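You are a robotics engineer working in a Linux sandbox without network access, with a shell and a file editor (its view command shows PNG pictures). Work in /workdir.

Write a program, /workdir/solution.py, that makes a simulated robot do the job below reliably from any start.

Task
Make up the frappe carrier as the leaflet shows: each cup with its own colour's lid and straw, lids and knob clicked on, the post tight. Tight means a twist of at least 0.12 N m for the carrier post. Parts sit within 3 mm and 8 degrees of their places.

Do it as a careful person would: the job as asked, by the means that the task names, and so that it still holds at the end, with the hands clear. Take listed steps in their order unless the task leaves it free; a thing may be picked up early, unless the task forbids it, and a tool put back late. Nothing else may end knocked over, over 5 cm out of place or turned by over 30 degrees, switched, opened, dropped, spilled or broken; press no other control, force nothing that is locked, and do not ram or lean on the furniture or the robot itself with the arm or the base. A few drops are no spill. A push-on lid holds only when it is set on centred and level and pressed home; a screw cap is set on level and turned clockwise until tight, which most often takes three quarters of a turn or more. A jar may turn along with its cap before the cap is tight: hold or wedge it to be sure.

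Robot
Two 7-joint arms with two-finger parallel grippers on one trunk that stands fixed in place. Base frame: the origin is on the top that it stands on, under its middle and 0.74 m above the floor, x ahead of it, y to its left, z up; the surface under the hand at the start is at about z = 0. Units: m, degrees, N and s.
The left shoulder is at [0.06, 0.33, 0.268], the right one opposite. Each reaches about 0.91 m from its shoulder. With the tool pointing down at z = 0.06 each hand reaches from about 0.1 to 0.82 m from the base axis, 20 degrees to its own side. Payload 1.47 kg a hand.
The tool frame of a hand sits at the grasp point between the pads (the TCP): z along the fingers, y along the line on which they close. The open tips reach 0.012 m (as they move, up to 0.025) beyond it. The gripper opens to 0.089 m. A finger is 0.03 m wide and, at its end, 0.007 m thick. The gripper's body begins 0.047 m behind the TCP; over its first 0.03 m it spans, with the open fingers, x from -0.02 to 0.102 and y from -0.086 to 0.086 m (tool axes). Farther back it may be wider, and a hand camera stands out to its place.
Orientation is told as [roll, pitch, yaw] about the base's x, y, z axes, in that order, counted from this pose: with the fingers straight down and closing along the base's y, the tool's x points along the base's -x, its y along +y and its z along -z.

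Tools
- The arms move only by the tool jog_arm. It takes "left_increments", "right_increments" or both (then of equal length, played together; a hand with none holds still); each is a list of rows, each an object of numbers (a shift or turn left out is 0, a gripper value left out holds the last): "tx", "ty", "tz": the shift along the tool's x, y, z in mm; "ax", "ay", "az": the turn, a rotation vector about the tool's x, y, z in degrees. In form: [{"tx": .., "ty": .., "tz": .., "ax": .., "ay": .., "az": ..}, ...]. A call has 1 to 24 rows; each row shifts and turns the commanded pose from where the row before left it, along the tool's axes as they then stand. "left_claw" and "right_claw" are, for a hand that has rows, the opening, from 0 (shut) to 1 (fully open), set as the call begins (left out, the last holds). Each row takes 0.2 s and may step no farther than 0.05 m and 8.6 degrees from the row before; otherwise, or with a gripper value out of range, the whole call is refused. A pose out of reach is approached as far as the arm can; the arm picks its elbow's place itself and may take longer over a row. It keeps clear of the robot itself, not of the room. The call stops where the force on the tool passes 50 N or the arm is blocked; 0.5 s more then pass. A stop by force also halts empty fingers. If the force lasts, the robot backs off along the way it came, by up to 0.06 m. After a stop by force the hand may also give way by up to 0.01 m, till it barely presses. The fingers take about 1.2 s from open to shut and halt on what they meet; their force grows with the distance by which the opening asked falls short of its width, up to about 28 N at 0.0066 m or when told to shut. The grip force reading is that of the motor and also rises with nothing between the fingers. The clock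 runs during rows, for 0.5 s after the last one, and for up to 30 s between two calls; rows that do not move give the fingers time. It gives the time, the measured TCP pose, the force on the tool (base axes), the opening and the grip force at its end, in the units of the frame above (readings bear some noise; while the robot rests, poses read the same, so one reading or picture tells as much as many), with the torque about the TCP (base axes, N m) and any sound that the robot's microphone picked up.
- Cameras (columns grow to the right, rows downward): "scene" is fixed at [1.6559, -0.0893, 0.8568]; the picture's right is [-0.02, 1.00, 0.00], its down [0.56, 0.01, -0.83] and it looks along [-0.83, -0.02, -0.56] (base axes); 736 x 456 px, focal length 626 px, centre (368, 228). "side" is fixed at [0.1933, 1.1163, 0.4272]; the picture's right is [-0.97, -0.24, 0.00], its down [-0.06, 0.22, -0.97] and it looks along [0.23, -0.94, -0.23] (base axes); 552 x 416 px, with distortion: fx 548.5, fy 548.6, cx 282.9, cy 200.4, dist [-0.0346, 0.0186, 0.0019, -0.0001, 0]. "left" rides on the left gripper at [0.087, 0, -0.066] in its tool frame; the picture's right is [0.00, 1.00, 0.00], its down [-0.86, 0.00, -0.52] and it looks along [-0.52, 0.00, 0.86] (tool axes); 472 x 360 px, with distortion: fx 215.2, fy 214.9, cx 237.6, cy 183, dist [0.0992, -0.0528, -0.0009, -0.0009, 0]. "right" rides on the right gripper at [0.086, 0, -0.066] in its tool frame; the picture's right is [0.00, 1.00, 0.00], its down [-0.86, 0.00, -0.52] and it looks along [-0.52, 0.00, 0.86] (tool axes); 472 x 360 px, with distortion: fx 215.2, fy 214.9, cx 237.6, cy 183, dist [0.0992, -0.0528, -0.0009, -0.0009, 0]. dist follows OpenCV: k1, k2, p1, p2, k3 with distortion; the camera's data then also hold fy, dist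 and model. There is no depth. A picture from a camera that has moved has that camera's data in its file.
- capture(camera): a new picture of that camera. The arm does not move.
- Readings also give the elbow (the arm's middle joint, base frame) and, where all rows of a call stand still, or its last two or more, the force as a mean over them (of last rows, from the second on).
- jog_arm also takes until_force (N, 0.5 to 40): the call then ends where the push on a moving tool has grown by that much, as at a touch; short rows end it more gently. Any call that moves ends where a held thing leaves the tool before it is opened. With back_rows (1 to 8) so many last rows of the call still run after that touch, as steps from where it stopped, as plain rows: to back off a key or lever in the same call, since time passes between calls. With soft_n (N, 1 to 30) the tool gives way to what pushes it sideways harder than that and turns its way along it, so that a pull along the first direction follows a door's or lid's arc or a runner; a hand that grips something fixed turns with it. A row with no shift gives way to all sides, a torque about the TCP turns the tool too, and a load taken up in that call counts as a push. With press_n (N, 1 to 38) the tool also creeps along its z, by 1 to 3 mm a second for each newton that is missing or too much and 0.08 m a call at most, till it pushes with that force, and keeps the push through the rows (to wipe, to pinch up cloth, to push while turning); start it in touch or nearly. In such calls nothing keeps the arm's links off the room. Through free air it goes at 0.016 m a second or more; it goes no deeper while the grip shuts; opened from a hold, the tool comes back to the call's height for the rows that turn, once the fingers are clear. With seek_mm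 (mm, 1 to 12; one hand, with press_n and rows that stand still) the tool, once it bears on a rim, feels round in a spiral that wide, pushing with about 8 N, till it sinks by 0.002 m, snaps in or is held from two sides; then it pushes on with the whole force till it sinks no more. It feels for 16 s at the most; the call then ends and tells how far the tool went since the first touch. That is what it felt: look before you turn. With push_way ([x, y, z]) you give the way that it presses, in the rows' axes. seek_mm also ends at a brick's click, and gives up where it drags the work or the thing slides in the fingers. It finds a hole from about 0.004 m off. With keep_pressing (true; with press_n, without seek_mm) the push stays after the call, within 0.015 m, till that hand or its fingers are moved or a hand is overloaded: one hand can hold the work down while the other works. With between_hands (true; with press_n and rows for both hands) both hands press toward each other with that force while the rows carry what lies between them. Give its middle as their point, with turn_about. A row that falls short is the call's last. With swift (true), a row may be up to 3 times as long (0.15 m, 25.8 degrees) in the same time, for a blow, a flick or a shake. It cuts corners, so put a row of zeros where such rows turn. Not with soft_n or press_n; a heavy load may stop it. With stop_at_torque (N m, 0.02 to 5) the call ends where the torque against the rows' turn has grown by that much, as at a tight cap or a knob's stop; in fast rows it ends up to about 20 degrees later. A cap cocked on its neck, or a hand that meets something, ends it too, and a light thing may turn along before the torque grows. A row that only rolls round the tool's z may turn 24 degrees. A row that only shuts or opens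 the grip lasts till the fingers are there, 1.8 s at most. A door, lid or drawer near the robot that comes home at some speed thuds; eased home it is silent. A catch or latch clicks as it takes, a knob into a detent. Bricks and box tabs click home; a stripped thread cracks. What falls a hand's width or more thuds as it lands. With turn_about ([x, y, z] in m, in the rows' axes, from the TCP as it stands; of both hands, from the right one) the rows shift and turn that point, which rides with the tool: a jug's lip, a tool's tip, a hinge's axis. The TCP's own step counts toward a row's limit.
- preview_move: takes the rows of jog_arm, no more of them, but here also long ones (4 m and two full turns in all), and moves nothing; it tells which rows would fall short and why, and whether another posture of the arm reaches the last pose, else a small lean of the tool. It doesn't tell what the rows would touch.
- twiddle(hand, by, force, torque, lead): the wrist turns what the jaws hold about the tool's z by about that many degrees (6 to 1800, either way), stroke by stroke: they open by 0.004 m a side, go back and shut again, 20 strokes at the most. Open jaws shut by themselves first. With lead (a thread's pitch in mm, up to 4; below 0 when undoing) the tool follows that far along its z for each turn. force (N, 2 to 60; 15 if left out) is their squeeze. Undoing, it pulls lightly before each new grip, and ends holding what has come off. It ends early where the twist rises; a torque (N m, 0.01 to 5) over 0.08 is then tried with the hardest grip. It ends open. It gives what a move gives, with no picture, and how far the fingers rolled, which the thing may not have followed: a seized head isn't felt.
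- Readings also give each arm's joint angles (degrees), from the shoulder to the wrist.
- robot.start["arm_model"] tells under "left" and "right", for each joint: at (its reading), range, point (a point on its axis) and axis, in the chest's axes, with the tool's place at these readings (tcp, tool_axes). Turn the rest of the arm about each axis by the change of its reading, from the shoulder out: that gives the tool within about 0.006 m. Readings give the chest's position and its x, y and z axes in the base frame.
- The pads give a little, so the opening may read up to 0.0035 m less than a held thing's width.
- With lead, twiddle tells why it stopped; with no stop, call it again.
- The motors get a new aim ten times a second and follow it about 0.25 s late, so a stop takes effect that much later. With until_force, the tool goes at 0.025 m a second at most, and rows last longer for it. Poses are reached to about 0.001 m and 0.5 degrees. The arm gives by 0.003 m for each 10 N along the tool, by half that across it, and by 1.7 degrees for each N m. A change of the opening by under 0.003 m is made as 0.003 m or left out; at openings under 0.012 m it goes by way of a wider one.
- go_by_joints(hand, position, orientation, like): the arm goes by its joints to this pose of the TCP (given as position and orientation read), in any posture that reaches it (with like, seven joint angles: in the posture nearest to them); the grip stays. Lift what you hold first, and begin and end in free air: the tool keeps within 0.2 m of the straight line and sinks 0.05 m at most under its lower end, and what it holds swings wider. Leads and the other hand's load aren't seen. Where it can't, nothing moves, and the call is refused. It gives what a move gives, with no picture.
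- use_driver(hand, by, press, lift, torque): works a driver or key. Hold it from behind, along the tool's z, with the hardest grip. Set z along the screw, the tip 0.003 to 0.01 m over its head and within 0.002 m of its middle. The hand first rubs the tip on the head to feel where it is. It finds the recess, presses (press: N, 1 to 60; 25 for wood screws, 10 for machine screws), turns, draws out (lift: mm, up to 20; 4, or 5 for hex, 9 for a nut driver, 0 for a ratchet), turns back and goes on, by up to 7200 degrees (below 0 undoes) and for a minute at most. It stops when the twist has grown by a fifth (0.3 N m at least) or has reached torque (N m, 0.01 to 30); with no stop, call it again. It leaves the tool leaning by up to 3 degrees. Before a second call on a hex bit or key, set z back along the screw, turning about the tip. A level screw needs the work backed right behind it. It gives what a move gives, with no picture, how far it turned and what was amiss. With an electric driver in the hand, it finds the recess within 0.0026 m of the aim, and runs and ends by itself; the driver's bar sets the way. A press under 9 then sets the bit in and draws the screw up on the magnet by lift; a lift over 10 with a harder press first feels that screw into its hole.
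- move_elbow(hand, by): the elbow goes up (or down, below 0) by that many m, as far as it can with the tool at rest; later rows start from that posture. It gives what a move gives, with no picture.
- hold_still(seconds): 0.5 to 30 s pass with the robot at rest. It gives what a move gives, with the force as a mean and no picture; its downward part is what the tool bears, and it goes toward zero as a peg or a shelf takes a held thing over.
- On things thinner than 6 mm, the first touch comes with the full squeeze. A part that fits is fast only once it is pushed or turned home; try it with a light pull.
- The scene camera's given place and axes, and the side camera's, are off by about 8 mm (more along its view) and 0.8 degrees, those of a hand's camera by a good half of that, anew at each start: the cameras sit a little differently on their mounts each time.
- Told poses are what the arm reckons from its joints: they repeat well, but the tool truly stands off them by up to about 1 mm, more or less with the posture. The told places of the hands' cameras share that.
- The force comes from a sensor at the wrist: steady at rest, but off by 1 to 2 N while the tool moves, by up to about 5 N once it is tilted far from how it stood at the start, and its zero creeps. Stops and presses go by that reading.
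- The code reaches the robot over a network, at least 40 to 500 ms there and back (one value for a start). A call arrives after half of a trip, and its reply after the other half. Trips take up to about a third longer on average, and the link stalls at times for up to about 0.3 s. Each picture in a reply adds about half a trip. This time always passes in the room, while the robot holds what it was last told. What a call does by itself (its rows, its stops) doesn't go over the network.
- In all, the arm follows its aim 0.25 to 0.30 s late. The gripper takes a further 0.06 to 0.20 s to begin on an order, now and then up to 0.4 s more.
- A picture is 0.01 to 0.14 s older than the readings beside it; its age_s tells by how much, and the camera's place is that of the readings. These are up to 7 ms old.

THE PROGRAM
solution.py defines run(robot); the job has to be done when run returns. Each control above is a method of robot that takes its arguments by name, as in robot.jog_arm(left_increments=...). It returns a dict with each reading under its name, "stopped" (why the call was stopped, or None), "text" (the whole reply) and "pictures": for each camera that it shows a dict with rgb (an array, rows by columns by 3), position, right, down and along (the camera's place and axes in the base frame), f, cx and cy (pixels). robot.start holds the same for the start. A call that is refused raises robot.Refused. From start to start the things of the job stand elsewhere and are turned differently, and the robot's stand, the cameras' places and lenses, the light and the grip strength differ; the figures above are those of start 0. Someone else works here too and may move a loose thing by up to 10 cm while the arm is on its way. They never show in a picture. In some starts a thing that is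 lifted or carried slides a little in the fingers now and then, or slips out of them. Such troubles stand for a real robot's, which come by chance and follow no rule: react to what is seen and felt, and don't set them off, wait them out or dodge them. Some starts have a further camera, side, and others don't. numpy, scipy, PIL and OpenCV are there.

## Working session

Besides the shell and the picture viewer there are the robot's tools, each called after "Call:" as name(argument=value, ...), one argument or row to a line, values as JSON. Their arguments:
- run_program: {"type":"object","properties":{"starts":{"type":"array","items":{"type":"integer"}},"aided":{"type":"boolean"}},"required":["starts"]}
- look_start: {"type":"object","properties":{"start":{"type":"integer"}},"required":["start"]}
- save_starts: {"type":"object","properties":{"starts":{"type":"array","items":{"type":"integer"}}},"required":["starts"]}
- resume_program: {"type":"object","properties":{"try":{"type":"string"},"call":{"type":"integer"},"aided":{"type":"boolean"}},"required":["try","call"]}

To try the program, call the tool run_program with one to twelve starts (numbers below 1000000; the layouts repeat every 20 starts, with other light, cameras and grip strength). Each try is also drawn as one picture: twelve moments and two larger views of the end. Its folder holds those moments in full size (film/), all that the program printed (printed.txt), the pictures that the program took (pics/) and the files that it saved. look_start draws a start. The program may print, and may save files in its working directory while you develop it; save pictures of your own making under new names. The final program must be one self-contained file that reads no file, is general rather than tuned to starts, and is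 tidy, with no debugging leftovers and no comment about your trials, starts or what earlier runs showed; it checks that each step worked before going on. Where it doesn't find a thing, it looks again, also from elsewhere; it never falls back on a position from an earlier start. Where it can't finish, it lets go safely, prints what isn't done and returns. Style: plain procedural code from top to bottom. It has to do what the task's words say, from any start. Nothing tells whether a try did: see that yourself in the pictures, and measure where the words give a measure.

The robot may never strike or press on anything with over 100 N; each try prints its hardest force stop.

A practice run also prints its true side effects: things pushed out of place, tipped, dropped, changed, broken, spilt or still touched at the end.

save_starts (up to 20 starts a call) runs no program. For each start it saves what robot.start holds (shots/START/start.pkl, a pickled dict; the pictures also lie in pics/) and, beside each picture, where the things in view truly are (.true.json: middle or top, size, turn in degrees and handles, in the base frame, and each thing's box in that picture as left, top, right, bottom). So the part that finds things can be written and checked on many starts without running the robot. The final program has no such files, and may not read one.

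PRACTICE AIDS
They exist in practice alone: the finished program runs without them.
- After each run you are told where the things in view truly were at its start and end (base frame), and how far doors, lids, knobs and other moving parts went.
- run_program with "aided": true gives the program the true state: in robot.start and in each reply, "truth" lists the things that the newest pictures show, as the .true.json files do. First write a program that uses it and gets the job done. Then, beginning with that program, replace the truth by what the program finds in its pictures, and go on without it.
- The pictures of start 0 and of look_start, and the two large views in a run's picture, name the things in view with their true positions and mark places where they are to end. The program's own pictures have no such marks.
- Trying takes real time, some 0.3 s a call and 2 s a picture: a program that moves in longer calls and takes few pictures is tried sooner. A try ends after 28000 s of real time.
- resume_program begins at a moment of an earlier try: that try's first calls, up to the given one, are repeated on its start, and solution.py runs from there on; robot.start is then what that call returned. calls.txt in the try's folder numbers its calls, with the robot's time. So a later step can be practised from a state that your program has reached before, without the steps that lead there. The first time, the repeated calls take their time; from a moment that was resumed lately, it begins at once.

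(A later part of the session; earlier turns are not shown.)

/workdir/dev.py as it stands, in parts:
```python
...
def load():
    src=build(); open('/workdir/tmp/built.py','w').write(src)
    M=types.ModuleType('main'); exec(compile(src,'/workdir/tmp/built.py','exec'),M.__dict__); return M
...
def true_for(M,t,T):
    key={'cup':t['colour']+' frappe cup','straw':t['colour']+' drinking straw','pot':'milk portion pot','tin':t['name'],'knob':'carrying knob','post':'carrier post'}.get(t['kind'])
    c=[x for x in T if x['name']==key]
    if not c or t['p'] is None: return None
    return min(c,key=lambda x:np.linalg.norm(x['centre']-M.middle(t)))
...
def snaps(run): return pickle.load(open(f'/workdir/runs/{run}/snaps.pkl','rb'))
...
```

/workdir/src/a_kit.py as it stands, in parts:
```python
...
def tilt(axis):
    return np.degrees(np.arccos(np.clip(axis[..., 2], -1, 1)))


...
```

View /workdir/runs/012_start23/film.png

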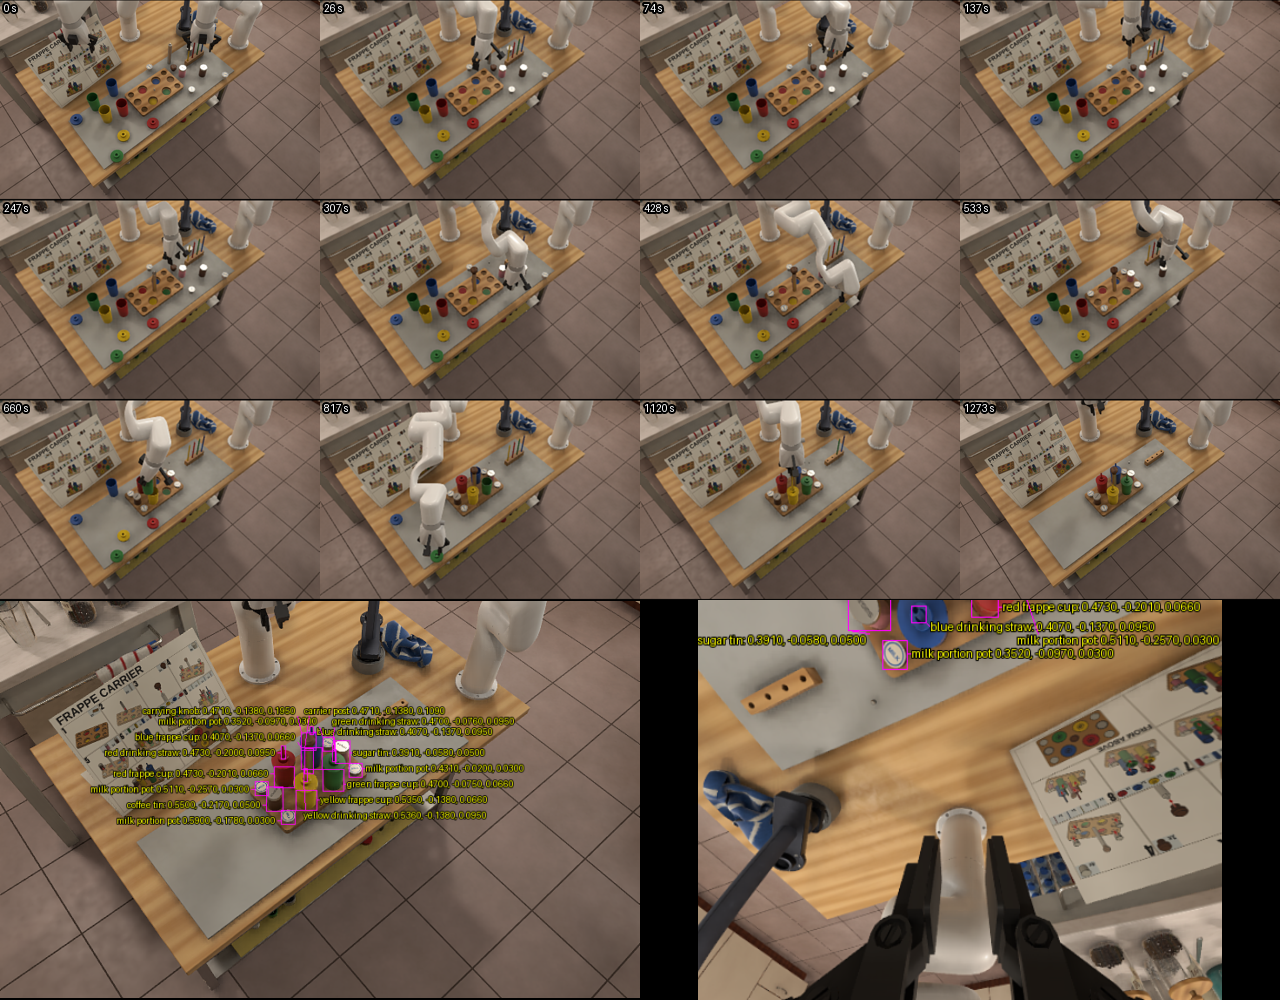

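```bash
cd /workdir
grep -h END runs/012_*/log.txt; W=165 ./L 012_start21 0 75 | awk '/bring post/,0' | head -44
```

```text
 178  491.9 END cpu 121 real 973
 410 1004.6 END cpu 163 real 2036
 544 1272.9 END cpu 206 real 2804
 535 1241.6 END cpu 220 real 2809
 721 1610.2 END cpu 303 real 3416
 733 1843.4 END cpu 291 real 3737
 608 1549.2 END cpu 243 real 3085
 770 1718.5 END cpu 315 real 3515
 32 95.9 bring post
 32 95.9 take post
 32 95.9 = plan ([0.232,-0.0392,0.1452],..,0.0200,None) post p [ 0.232 -0.0392 0.0082] tilt 0.0 ERR [ 2. -0.2 0.2] tt 0 
 33 95.9 > j 13 {'claw': 0.38} [0.2599,-0.0416,0.2114] [-6.6,-1.7,-179.4] gap 0.0344 F [-0.1,-0.8,0.2] 
 34 129.7 > j 13 {'claw': 0.38} [0.2314,-0.0379,0.2053] [-0.2,-0.4,-115.6] gap 0.034 F [0.1,0.0,0.2] 
 35 133.1 = locate True post p [ 0.2303 -0.0381 0.0082] tilt 0.0 ERR [0.3 0.9 0.2] tt 0 m 0.68/1.0 v12 
 36 133.1 > j 1 [0.2302,-0.0388,0.2009] [0.0,0.3,-115.6] gap 0.034 F [0.1,0.0,0.2] 
 37 135.2 > j 9 {'uf': 5} [0.2308,-0.0381,0.1559] [0.0,0.3,-115.6] gap 0.034 F [0.1,-0.1,0.3] 
 38 137.8 > j 4 {'uf': 5} [0.23,-0.0384,0.1453] [0.2,-0.2,-115.6] gap 0.034 F [0.4,-0.1,0.1] 
 39 139.4 > j 1 {'claw': 0.0} [0.2301,-0.0384,0.1454] [0.2,-0.1,-115.6] gap 0.0199 F [0.4,-0.2,0.3] 
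 40 140.8 = measure_grip 0.6290 post p [ 0.2307 -0.038 0.0081] tilt 0.3 held [ 0.9 -0.1 137.3] 0.4 ERR [0.5 0.6 0.1] tt 0 m 0.63/1.0 v13 
 41 140.8 > j 6 [0.2299,-0.0379,0.1854] [0.2,-0.1,-115.6] gap 0.0195 F [0.1,-0.1,-0.4] 
 41 143.9 = take None post p [ 0.2305 -0.0375 0.0481] tilt 0.3 held [ 0.9 -0.1 137.3] 0.4 ERR [ 0.3 1.1 40.1] tt 0 cpu 2.8
 41 143.9 put_in post
 41 143.9 line_up post
 42 143.9 > j 11 [0.4361,-0.1017,0.2138] [0.3,-0.6,-120.0] gap 0.0199 F [0.2,-0.1,-0.4] 
 43 147.2 > j 5 {'uf': 5} [0.4365,-0.1018,0.1967] [0.1,-0.2,-120.0] gap 0.0199 F [0.2,0.1,0.7] STOP row 5 : touch
 43 149.2 PRINT post: the arm was stopped: row 5 : touch
 43 149.2 recover
 44 149.2 > j 5 [0.4361,-0.1023,0.2364] [0.0,-0.2,-120.0] gap 0.0199 F [0.3,-0.2,-0.6] 
 44 151.0 = recover None 
 44 151.0 put_in post
 44 151.0 line_up post
 45 151.0 > j 3 [0.4361,-0.1015,0.2154] [0.3,-0.6,-120.0] gap 0.0199 F [0.2,-0.1,-0.5] 
 46 152.7 > j 6 {'uf': 5} [0.4365,-0.1021,0.1962] [0.2,-0.6,-120.0] gap 0.0199 F [0.5,0.3,0.6] STOP row 6 : touch
 46 154.8 PRINT post: the arm was stopped: row 6 : touch
 46 154.8 recover
 47 154.8 > j 5 [0.4355,-0.1027,0.237] [0.3,-0.6,-120.0] gap 0.0199 F [0.3,0.0,-0.5] 
 47 156.6 = recover None 
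 47 156.6 put_in post
 47 156.6 line_up post
 48 156.6 > j 3 [0.4353,-0.1024,0.2144] [0.1,-0.2,-120.0] gap 0.0199 F [0.2,-0.1,-0.6] 
 49 158.1 > j 5 {'uf': 5} [0.4364,-0.1021,0.1964] [0.0,-0.1,-120.0] gap 0.0199 F [0.2,0.4,0.8] STOP row 5 : touch
 49 160.0 PRINT post: the arm was stopped: row 5 : touch
 49 160.0 recover
 50 160.0 > j 5 [0.4361,-0.1019,0.2365] [0.0,-0.2,-120.0] gap 0.0199 F [0.3,-0.1,-0.6] 
 50 161.8 = recover None 
 50 161.8 put_in post
 50 161.8 line_up post
 51 161.8 > j 3 [0.4358,-0.1026,0.2149] [0.3,-0.6,-120.0] gap 0.0199 F [0.2,0.0,-0.3] 
 52 164.2 > j 6 {'uf': 5} [0.4364,-0.102,0.196] [0.3,-0.6,-120.0] gap 0.0199 F [0.3,0.3,0.8] STOP row 6 : touch
 52 166.4 PRINT post: the arm was stopped: row 6 : touch
 52 166.4 recover
 53 166.4 > j 5 [0.4348,-0.1018,0.2361] [0.3,-0.6,-120.0] gap 0.0199 F [0.2,0.0,-0.5] 
```

```bash
cd /workdir && export OMP_NUM_THREADS=1 OPENBLAS_NUM_THREADS=1 && cat > tmp/s1.py <<'E'
# true in-hand changes between successive measure_grip snapshots
from dev import *
M=load()
for run in sys.argv[1:]:
  last=None
  for s in snaps(run):
    if s['what']=='locate': last=None
    if s['what']!='measure_grip': continue
    t=s['pre'][0][s['name']]; q=true_for(M,t,s['truth']); place,turn=s['tool']
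    if not q: continue
    now=(np.array(q['centre'])-place)@turn
    if last is not None and last[0]==s['name'] and np.linalg.norm(now-last[1])>0.002:
        print(run[4:],s['n'],'v%d'%s['number'],s['name'],'tool',((now-last[1])*1000).round(0),'world',(turn@(now-last[1])*1000).round(0),'tilt true',q['tilt'],'believed %.0f'%M.tilt(t['a']))
    last=s['name'],now
E
python3 tmp/s1.py 012_start2{1,2,3,4,5,6,7} 012_start33; for s in 25 26 27 33; do grep -B2 "slipped out" runs/012_start$s/log.txt | grep ">" | sed 's/ q \[[^]]*\]//; s/  */ /g' | cut -c1-260; done
```

```text
start21 102 v27 post tool [-1. -1.  5.] world [-1. -5. -1.] tilt true 177 believed 0
start24 181 v35 milk pot 4 tool [ 1. -0.  3.] world [-0.  1. -3.] tilt true 2 believed 0
start25 271 v61 milk pot 4 tool [-1.  1.  2.] world [-1.  1. -2.] tilt true 1 believed 0
start27 204 v49 milk pot 3 tool [ 0. -0.  6.] world [-0. -0. -6.] tilt true 3 believed 0
start27 249 v60 milk pot 4 tool [ 0. -1.  2.] world [-1. -0. -2.] tilt true 7 believed 0
start27 286 v68 coffee tin tool [ 0. -0.  3.] world [-0.  0. -3.] tilt true 1 believed 0
start33 363 v83 red cup tool [ 0. -2. -1.] world [2. 0. 1.] tilt true 0 believed 0
start33 432 v102 green cup tool [ 1. -2. -0.] world [ 1. -2.  0.] tilt true 87 believed 88
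start33 498 v121 blue cup tool [-1. -2.  1.] world [ 2. -2.  0.] tilt true 2 believed 0
 126 384.4 > jog_arm 3 [0.342, 0.1526, 0.1206] [-0.2, -0.2, -126.0] gap 0.0348 F [0.0, -0.3, 0.2] 
 127 387.5 > jog_arm 13 [0.3426, 0.0544, 0.1348] [-0.1, -0.3, -137.3] gap 0.0 F [0.2, 0.0, 0.4] STOP stopped in row 4 (right hand): the held thing left the tool; the commanded pose is now the measured one
 400 959.3 > jog_arm 1 [0.5814, -0.3355, 0.1258] [0.2, -20.0, -173.9] gap 0.0536 F [0.6, 0.0, 0.0] 
 401 962.0 > jog_arm 19 [0.49, -0.3185, 0.1508] [0.5, -13.6, 144.9] gap 0.0176 F [0.5, 0.2, 0.0] STOP stopped in row 8 (right hand): the held thing left the tool; the commanded pose is now the measured one
 318 795.8 > jog_arm 1 [0.7114, -0.2956, 0.125] [0.0, -19.7, 110.5] gap 0.0531 F [-0.4, 0.0, 0.4] 
 319 799.0 > jog_arm 15 [0.6201, -0.1699, 0.2028] [0.5, -17.0, 156.8] gap 0.0048 F [-0.3, -0.1, 0.2] STOP stopped in row 10 (right hand): the held thing left the tool; the commanded pose is now the measured one
 591 1446.9 > jog_arm 19 [0.3817, 0.0326, 0.2087] [-0.1, 0.2, -94.3] gap 0.0 F [0.4, -0.5, -0.1] STOP stopped in row 7 (right hand): the held thing left the tool; the commanded pose is now the measured one
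 60 259.9 > jog_arm 2 [0.2427, -0.0019, 0.0824] [0.1, 9.9, -178.6] gap 0.0356 F [0.2, -0.3, 0.0] 
 61 262.6 > jog_arm 18 [0.4162, -0.1516, 0.1628] [0.1, 10.1, -167.9] gap 0.0 F [0.3, -0.2, 0.0] STOP stopped in row 11 (right hand): the held thing left the tool; the commanded pose is now the measured one
 469 1210.5 > jog_arm 1 [0.7689, -0.3902, 0.0589] [0.0, 0.2, 60.2] gap 0.0257 F [-0.1, 0.1, -1.1] 
 470 1213.5 > jog_arm 18 [0.64, -0.3392, 0.0589] [-0.1, 0.3, 144.6] gap 0.0 F [0.4, -0.6, -1.0] STOP stopped in row 15 (right hand): the held thing left the tool; the commanded pose is now the measured one
 138 386.0 > jog_arm 1 [0.3367, 0.188, 0.0659] [0.0, -0.2, -120.0] gap 0.0349 F [-0.3, -0.4, -0.1] 
 139 388.1 > jog_arm 16 [0.413, 0.0304, 0.1096] [0.0, -0.2, -107.8] gap 0.0 F [-0.1, -0.3, 0.3] thud STOP stopped in row 13 (right hand): the held thing left the tool; the commanded pose is now the measured one
 404 927.3 > jog_arm 2 [0.5557, -0.4449, 0.1146] [-0.2, 4.1, -140.6] gap 0.0536 F [0.3, -0.6, 0.4] 
 405 929.8 > jog_arm 13 [0.5342, -0.2468, 0.2147] [8.0, -18.7, -125.3] gap 0.0088 F [0.4, -0.7, 0.8] STOP stopped in row 10 (right hand): the held thing left the tool; the commanded pose is now the measured one
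 453 1044.7 > jog_arm 1 [0.6268, -0.3799, 0.0696] [-20.8, 41.4, -136.6] gap 0.0536 F [0.6, 0.0, 0.6] 
 454 1046.8 > jog_arm 13 [0.5509, -0.3411, 0.1278] [-9.7, 28.9, -127.2] gap 0.0 F [0.6, 0.0, 1.7] STOP stopped in row 5 (right hand): the held thing left the tool; the commanded pose is now the measured one
 598 1356.2 > jog_arm 1 [0.7346, -0.4409, 0.0597] [-0.2, 0.4, 175.6] gap 0.026 F [0.5, -0.6, 1.4] 
 599 1358.5 > jog_arm 13 [0.6227, -0.2449, 0.1348] [0.0, 0.3, -138.4] gap 0.0 F [0.2, -0.5, 1.2] STOP stopped in row 11 (right hand): the held thing left the tool; the commanded pose is now the measured one
```

```bash
cd /workdir && wc -l src/*.py && cat src/a_kit.py
```

```text
  214 src/a_kit.py
  349 src/b_see.py
  267 src/c_arm.py
  252 src/d_look.py
  407 src/e_job.py
 1489 total
"""Makes up the frappe carrier: post, knob, milk pots, tins, cups, lids and straws, in the leaflet's order.

Every part is a known solid of revolution. It is found by matching its outline and colour in the
hand camera's pictures, and it is looked at again before it is gripped, before it is put in, and after.
Lengths are in metres and in the base frame unless a comment says otherwise.
"""
import functools

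import cv2
import numpy as np
from scipy.spatial.transform import Rotation

UP = np.array([0.0, 0.0, 1.0])
COLOURS = ('red', 'yellow', 'green', 'blue')

# Ranges of hue, saturation and brightness; the mat counts as neutral and of brightness 1.
PAINTS = {
    'red': ((-6, 10), (0.4, 1.1), (0.15, 4)),
    'yellow': ((43, 58), (0.5, 1.1), (0.15, 4)),
    'green': ((85, 150), (0.2, 1.1), (0.15, 4)),
    'blue': ((205, 245), (0.22, 1.1), (0.15, 4)),
    'pink': ((-28, -8), (0.2, 0.45), (0.5, 1.4)),
    'brown': ((11, 25), (0.17, 0.6), (0.2, 0.9)),
    'wood': ((27, 37), (0.28, 0.58), (0.6, 2)),
    'white': ((-90, 330), (-1, 0.18), (1.1, 4)),
    'ink': ((-90, 330), (0.28, 1.1), (0.1, 4)),
    'grey': ((-90, 330), (-1, 0.28), (0.5, 4)),
}

# Corners of each part's profile: radius, height, how plain that ring is when it is no silhouette,
# and the paint of the face that begins there ('own' is the part's colour).
PROFILES = {
    'post': [(0, 0, 0, 'own'), (0.01, 0, 0.5, 'own'), (0.01, 0.15, 1, 'own'), (0.004, 0.15, 0.3, None),
             (0.004, 0.162, 0.3, None), (0, 0.162, 0, None)],
    'knob': [(0, 0, 0, 'own'), (0.0105, 0, 0.5, 'own'), (0.0105, 0.014, 0, None), (0.018, 0.018, 0.2, 'own'),
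             (0.018, 0.028, 0.2, None), (0.013, 0.033, 0.5, 'own'), (0, 0.033, 0, None)],
    'pot': [(0, 0, 0, 'own'), (0.014, 0, 0.5, 'own'), (0.0163, 0.027, 0, None), (0.0173, 0.028, 1, None),
            (0.0151, 0.028, 0.5, 'white'), (0, 0.028, 0, None)],
    'tin': [(0, 0, 0, 'own'), (0.0185, 0, 0.5, 'own'), (0.0185, 0.057, 0, None), (0.0194, 0.057, 1, None),
            (0.019, 0.068, 0.7, 'grey'), (0, 0.068, 0, None)],
    'cup': [(0, 0, 0, 'own'), (0.023, 0, 0.5, 'own'), (0.0273, 0.1, 0, None), (0.0253, 0.1, 1, 'own'),
            (0, 0.1, 0, None)],
    'lid': [(0, 0, 0, 'own'), (0.03, 0, 0.3, None), (0.03, 0.009, 0.3, 'own'), (0.0125, 0.009, 0.3, 'own'),
            (0.0125, 0.023, 0.4, None), (0.0064, 0.023, 1, None), (0, 0.023, 0, None)],
    'straw': [(0, 0, 0, None), (0.0036, 0, 0.5, 'own'), (0.0036, 0.15, 0.3, None), (0.0028, 0.15, 0.6, None),
              (0, 0.15, 0, None)],
}
SHAPES = {kind: np.array([row[:2] for row in rows], float) for kind, rows in PROFILES.items()}

# The carrier's own x points to its blue and green end, its y to the red and blue side.
CUP_WELLS = {'red': (-0.046, 0.044), 'yellow': (-0.046, -0.044), 'green': (0.046, -0.044), 'blue': (0.046, 0.044)}
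TIN_WELLS = {'brown': (-0.112, 0.0), 'pink': (0.112, 0.0)}
POT_WELLS = [(-0.112, -0.056), (-0.112, 0.056), (0.112, -0.056), (0.112, 0.056)]
WELLS = [(xy, radius) for group, radius in ((CUP_WELLS.values(), 0.0253), (TIN_WELLS.values(), 0.02), (POT_WELLS, 0.0157))
         for xy in group]
WELL_FLOOR = 0.016
FLOOR = 0.002  # Thickness of the floor of a cup, and of the rack.
LID_OVERLAP = 0.0065
# Half length, half width and the height of the top of the flat things.
SLABS = {'mat': (0.44, 0.16, 0.008), 'carrier': (0.14, 0.0825, 0.0275), 'rack': (0.073, 0.012, 0.04)}
# The leaflet: half width, length up its slope, the slope's angle and the height of its foot.
LEAFLET = (0.21, 0.297, np.radians(60), 0.01)

# Where a part may be gripped: the height on its axis, its width there, and how deep that point lies between the pads.
GRIPS = {
    'post': [(0.128, 0.02, 0.016), (0.128, 0.02, 0.007)],
    'knob': [(0.023, 0.036, 0.010), (0.023, 0.036, 0.006)],
    'pot': [(0.0265, 0.035, 0.009), (0.0265, 0.035, 0.006)],
    'tin': [(0.061, 0.039, 0.014), (0.061, 0.039, 0.008)],
    'cup': [(0.092, 0.055, 0.012), (0.078, 0.054, 0.012)],
    'lid': [(0.018, 0.025, 0.007), (0.019, 0.025, 0.005)],
    'straw': [(0.138, 0.008, 0.008), (0.138, 0.008, 0.0025)],
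}
# How far the tool may lean from a part's axis while it puts the part in its place (degrees).
LEANS = {'post': 62, 'knob': 12, 'pot': 47, 'tin': 47, 'cup': 47, 'lid': 12, 'straw': 92}
# Where a part that meets the rim of its seat is tried next: ahead and aside, in millimetres.
PECKS = [(0, 0), (1.2, 0), (-1.2, 0), (0, 1.2), (0, -1.2), (2.4, 0), (-2.4, 0),
         (1.5, 1.5), (-1.5, -1.5), (1.5, -1.5), (-1.5, 1.5), (3.6, 0), (-3.6, 0)]
# The hand behind the fingers, as boxes in tool axes: palm, body, plug, camera, its stalk, wrist.
HAND = [[(-0.02, -0.052, -0.077), (0.02, 0.052, -0.047)], [(-0.0375, -0.052, -0.15), (0.0375, 0.052, -0.077)],
        [(-0.057, -0.035, -0.118), (-0.0375, 0.035, -0.076)], [(0.07, -0.024, -0.1), (0.113, 0.024, -0.053)],
        [(0.0375, -0.015, -0.155), (0.09, 0.015, -0.085)], [(-0.042, -0.042, -0.22), (0.042, 0.042, -0.15)]]
# The robot's own mast, its foot and its padding: x, y, radius, top.
STAND = [(0.0, 0.0, 0.025, 0.9), (0.0, 0.0, 0.06, 0.1), (-0.055, 0.13, 0.075, 0.04), (-0.07, 0.12, 0.06, 0.075)]
FULL_GAP = 0.089
OTHER = {'left': 'right', 'right': 'left'}
TROUBLES = (RuntimeError, ValueError)

# What is known so far. A thing is a dict: p is the middle of its foot and a its axis
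# (for a flat thing, its own x); p is None while it is not known where it is.
things = {}
state = {}
random = np.random.default_rng(0)


# ---------------------------------------------------------------- geometry

def unit(v):
    return v / np.maximum(np.linalg.norm(v, axis=-1, keepdims=True), 1e-9)


def turned(vector):
    """The rotation matrices of rotation vectors."""
    vector = np.asarray(vector, float)
    return Rotation.from_rotvec(vector.reshape(-1, 3)).as_matrix().reshape(vector.shape[:-1] + (3, 3))


def level(angle):
    """Level unit vectors with these headings."""
    angle = np.asarray(angle, float)
    return np.stack([np.cos(angle), np.sin(angle), 0 * angle], -1)


def frame(flat):
    return np.stack([flat['a'], np.cross(UP, flat['a']), UP], 1)


def on_carrier(x, y, z):
    return things['carrier']['p'] + frame(things['carrier']) @ [x, y, z]


def size(thing):
    """Greatest radius and height of a part."""
    return SHAPES[thing['kind']].max(0)


def middle(thing):
    return thing['p'] + thing['a'] * size(thing)[1] / 2


def tilt(axis):
    return np.degrees(np.arccos(np.clip(axis[..., 2], -1, 1)))


def parts():
    """The parts whose place is known."""
    return [t for t in things.values() if t['kind'] in SHAPES and t['p'] is not None]


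def inside(name, xy):
    """How far points lie inside the outline of a flat thing."""
    slab = things[name]
    local = np.abs((xy[..., :2] - slab['p'][:2]) @ frame(slab)[:2, :2])
    return np.minimum(SLABS[name][0] - local[..., 0], SLABS[name][1] - local[..., 1])


def ground(xy):
    """The height of what a thing would rest on at these points."""
    height = np.zeros(xy.shape[:-1])
    if things['mat']['p'] is not None:
        height[inside('mat', xy) > 0] = SLABS['mat'][2]
    over = inside('carrier', xy) > 0
    in_well = [np.linalg.norm(xy[over][:, :2] - on_carrier(*well, 0)[:2], axis=1) < radius + 0.001 for well, radius in WELLS]
    height[over] = np.where(np.any(in_well, 0), WELL_FLOOR, SLABS['carrier'][2])
    return height


def rings(shape, axis, count=12):
    """Points round the corners of a profile, from the part's foot; each ring begins at its lowest point."""
    low = unit(np.cross(axis, np.cross(axis, UP + [1e-6, 0, 0])))
    angle = np.arange(count)[:, None] * 2 * np.pi / count
    spokes = np.cos(angle) * low[..., None, :] + np.sin(angle) * np.cross(axis, low)[..., None, :]
    return shape[:, 0, None, None] * spokes[..., None, :, :] + shape[:, 1, None, None] * axis[..., None, None, :]


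def rest(thing, xy, axes):
    """The foot points of a thing that rests on the ground with these axes and its middle over these points."""
    if thing['kind'] not in SHAPES:
        return np.column_stack([xy, np.zeros(len(xy))])
    foot = xy - axes[:, :2] * size(thing)[1] / 2
    shape = SHAPES[thing['kind']][1:-1]
    rim = rings(shape, axes, 4).reshape(len(xy), -1, 3)
    racked = (thing['kind'] == 'straw') * (axes[:, 2] > 0.98)
    return np.column_stack([foot, (ground(foot[:, None] + rim[..., :2]) - rim[..., 2]).max(1) + FLOOR * racked])


@functools.lru_cache(None)
def piece_rims(kind):
    """Radius and height of both rims of each of the short pieces that make up a part."""
    shape, rims = SHAPES[kind][1:-1], []
    for low, high in zip(shape, shape[1:]):
        cuts = np.linspace(low, high, int(np.ceil((high[1] - low[1]) / 0.02)) + 1)
        rims += [rim for pair in zip(cuts, cuts[1:]) for rim in pair]
    return np.array(rims)


def slices(thing):
    """A part as a stack of short pieces, each given by 24 points on its two rims."""
    return thing['p'] + rings(piece_rims(thing['kind']), thing['a']).reshape(-1, 24, 3)


def slab_corners(name):
    signs = np.array([[1, 1, 1], [1, -1, 1], [-1, -1, 1], [-1, 1, 1]])
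    return things[name]['p'] + (signs * SLABS[name]) @ frame(things[name]).T


def on_leaflet(across, up):
    """Points of the leaflet's face in its own frame."""
    across, up = np.broadcast_arrays(across, up)
    return np.stack([across, up * np.cos(LEAFLET[2]), LEAFLET[3] + up * np.sin(LEAFLET[2])], -1)


def finger_reach(gap):
    """How far the finger tips reach beyond the TCP at this opening."""
    return np.sqrt(0.055 ** 2 - (gap / 2 - 0.009) ** 2) - 0.03


def finger_boxes(gap):
    """Both fingers as boxes in tool axes: tips, middles, knuckles."""
    end, y = finger_reach(gap), gap / 2
    boxes = [[(-0.015, y, end - 0.018), (0.015, y + 0.008, end)],
             [(-0.015, y, end - 0.042), (0.015, y + 0.017, end - 0.018)],
             [(-0.015, y, -0.077), (0.015, y + 0.042, end - 0.042)]]
    return np.array([np.array(box) * [1, side, 1] for box in boxes for side in (1, -1)])
```

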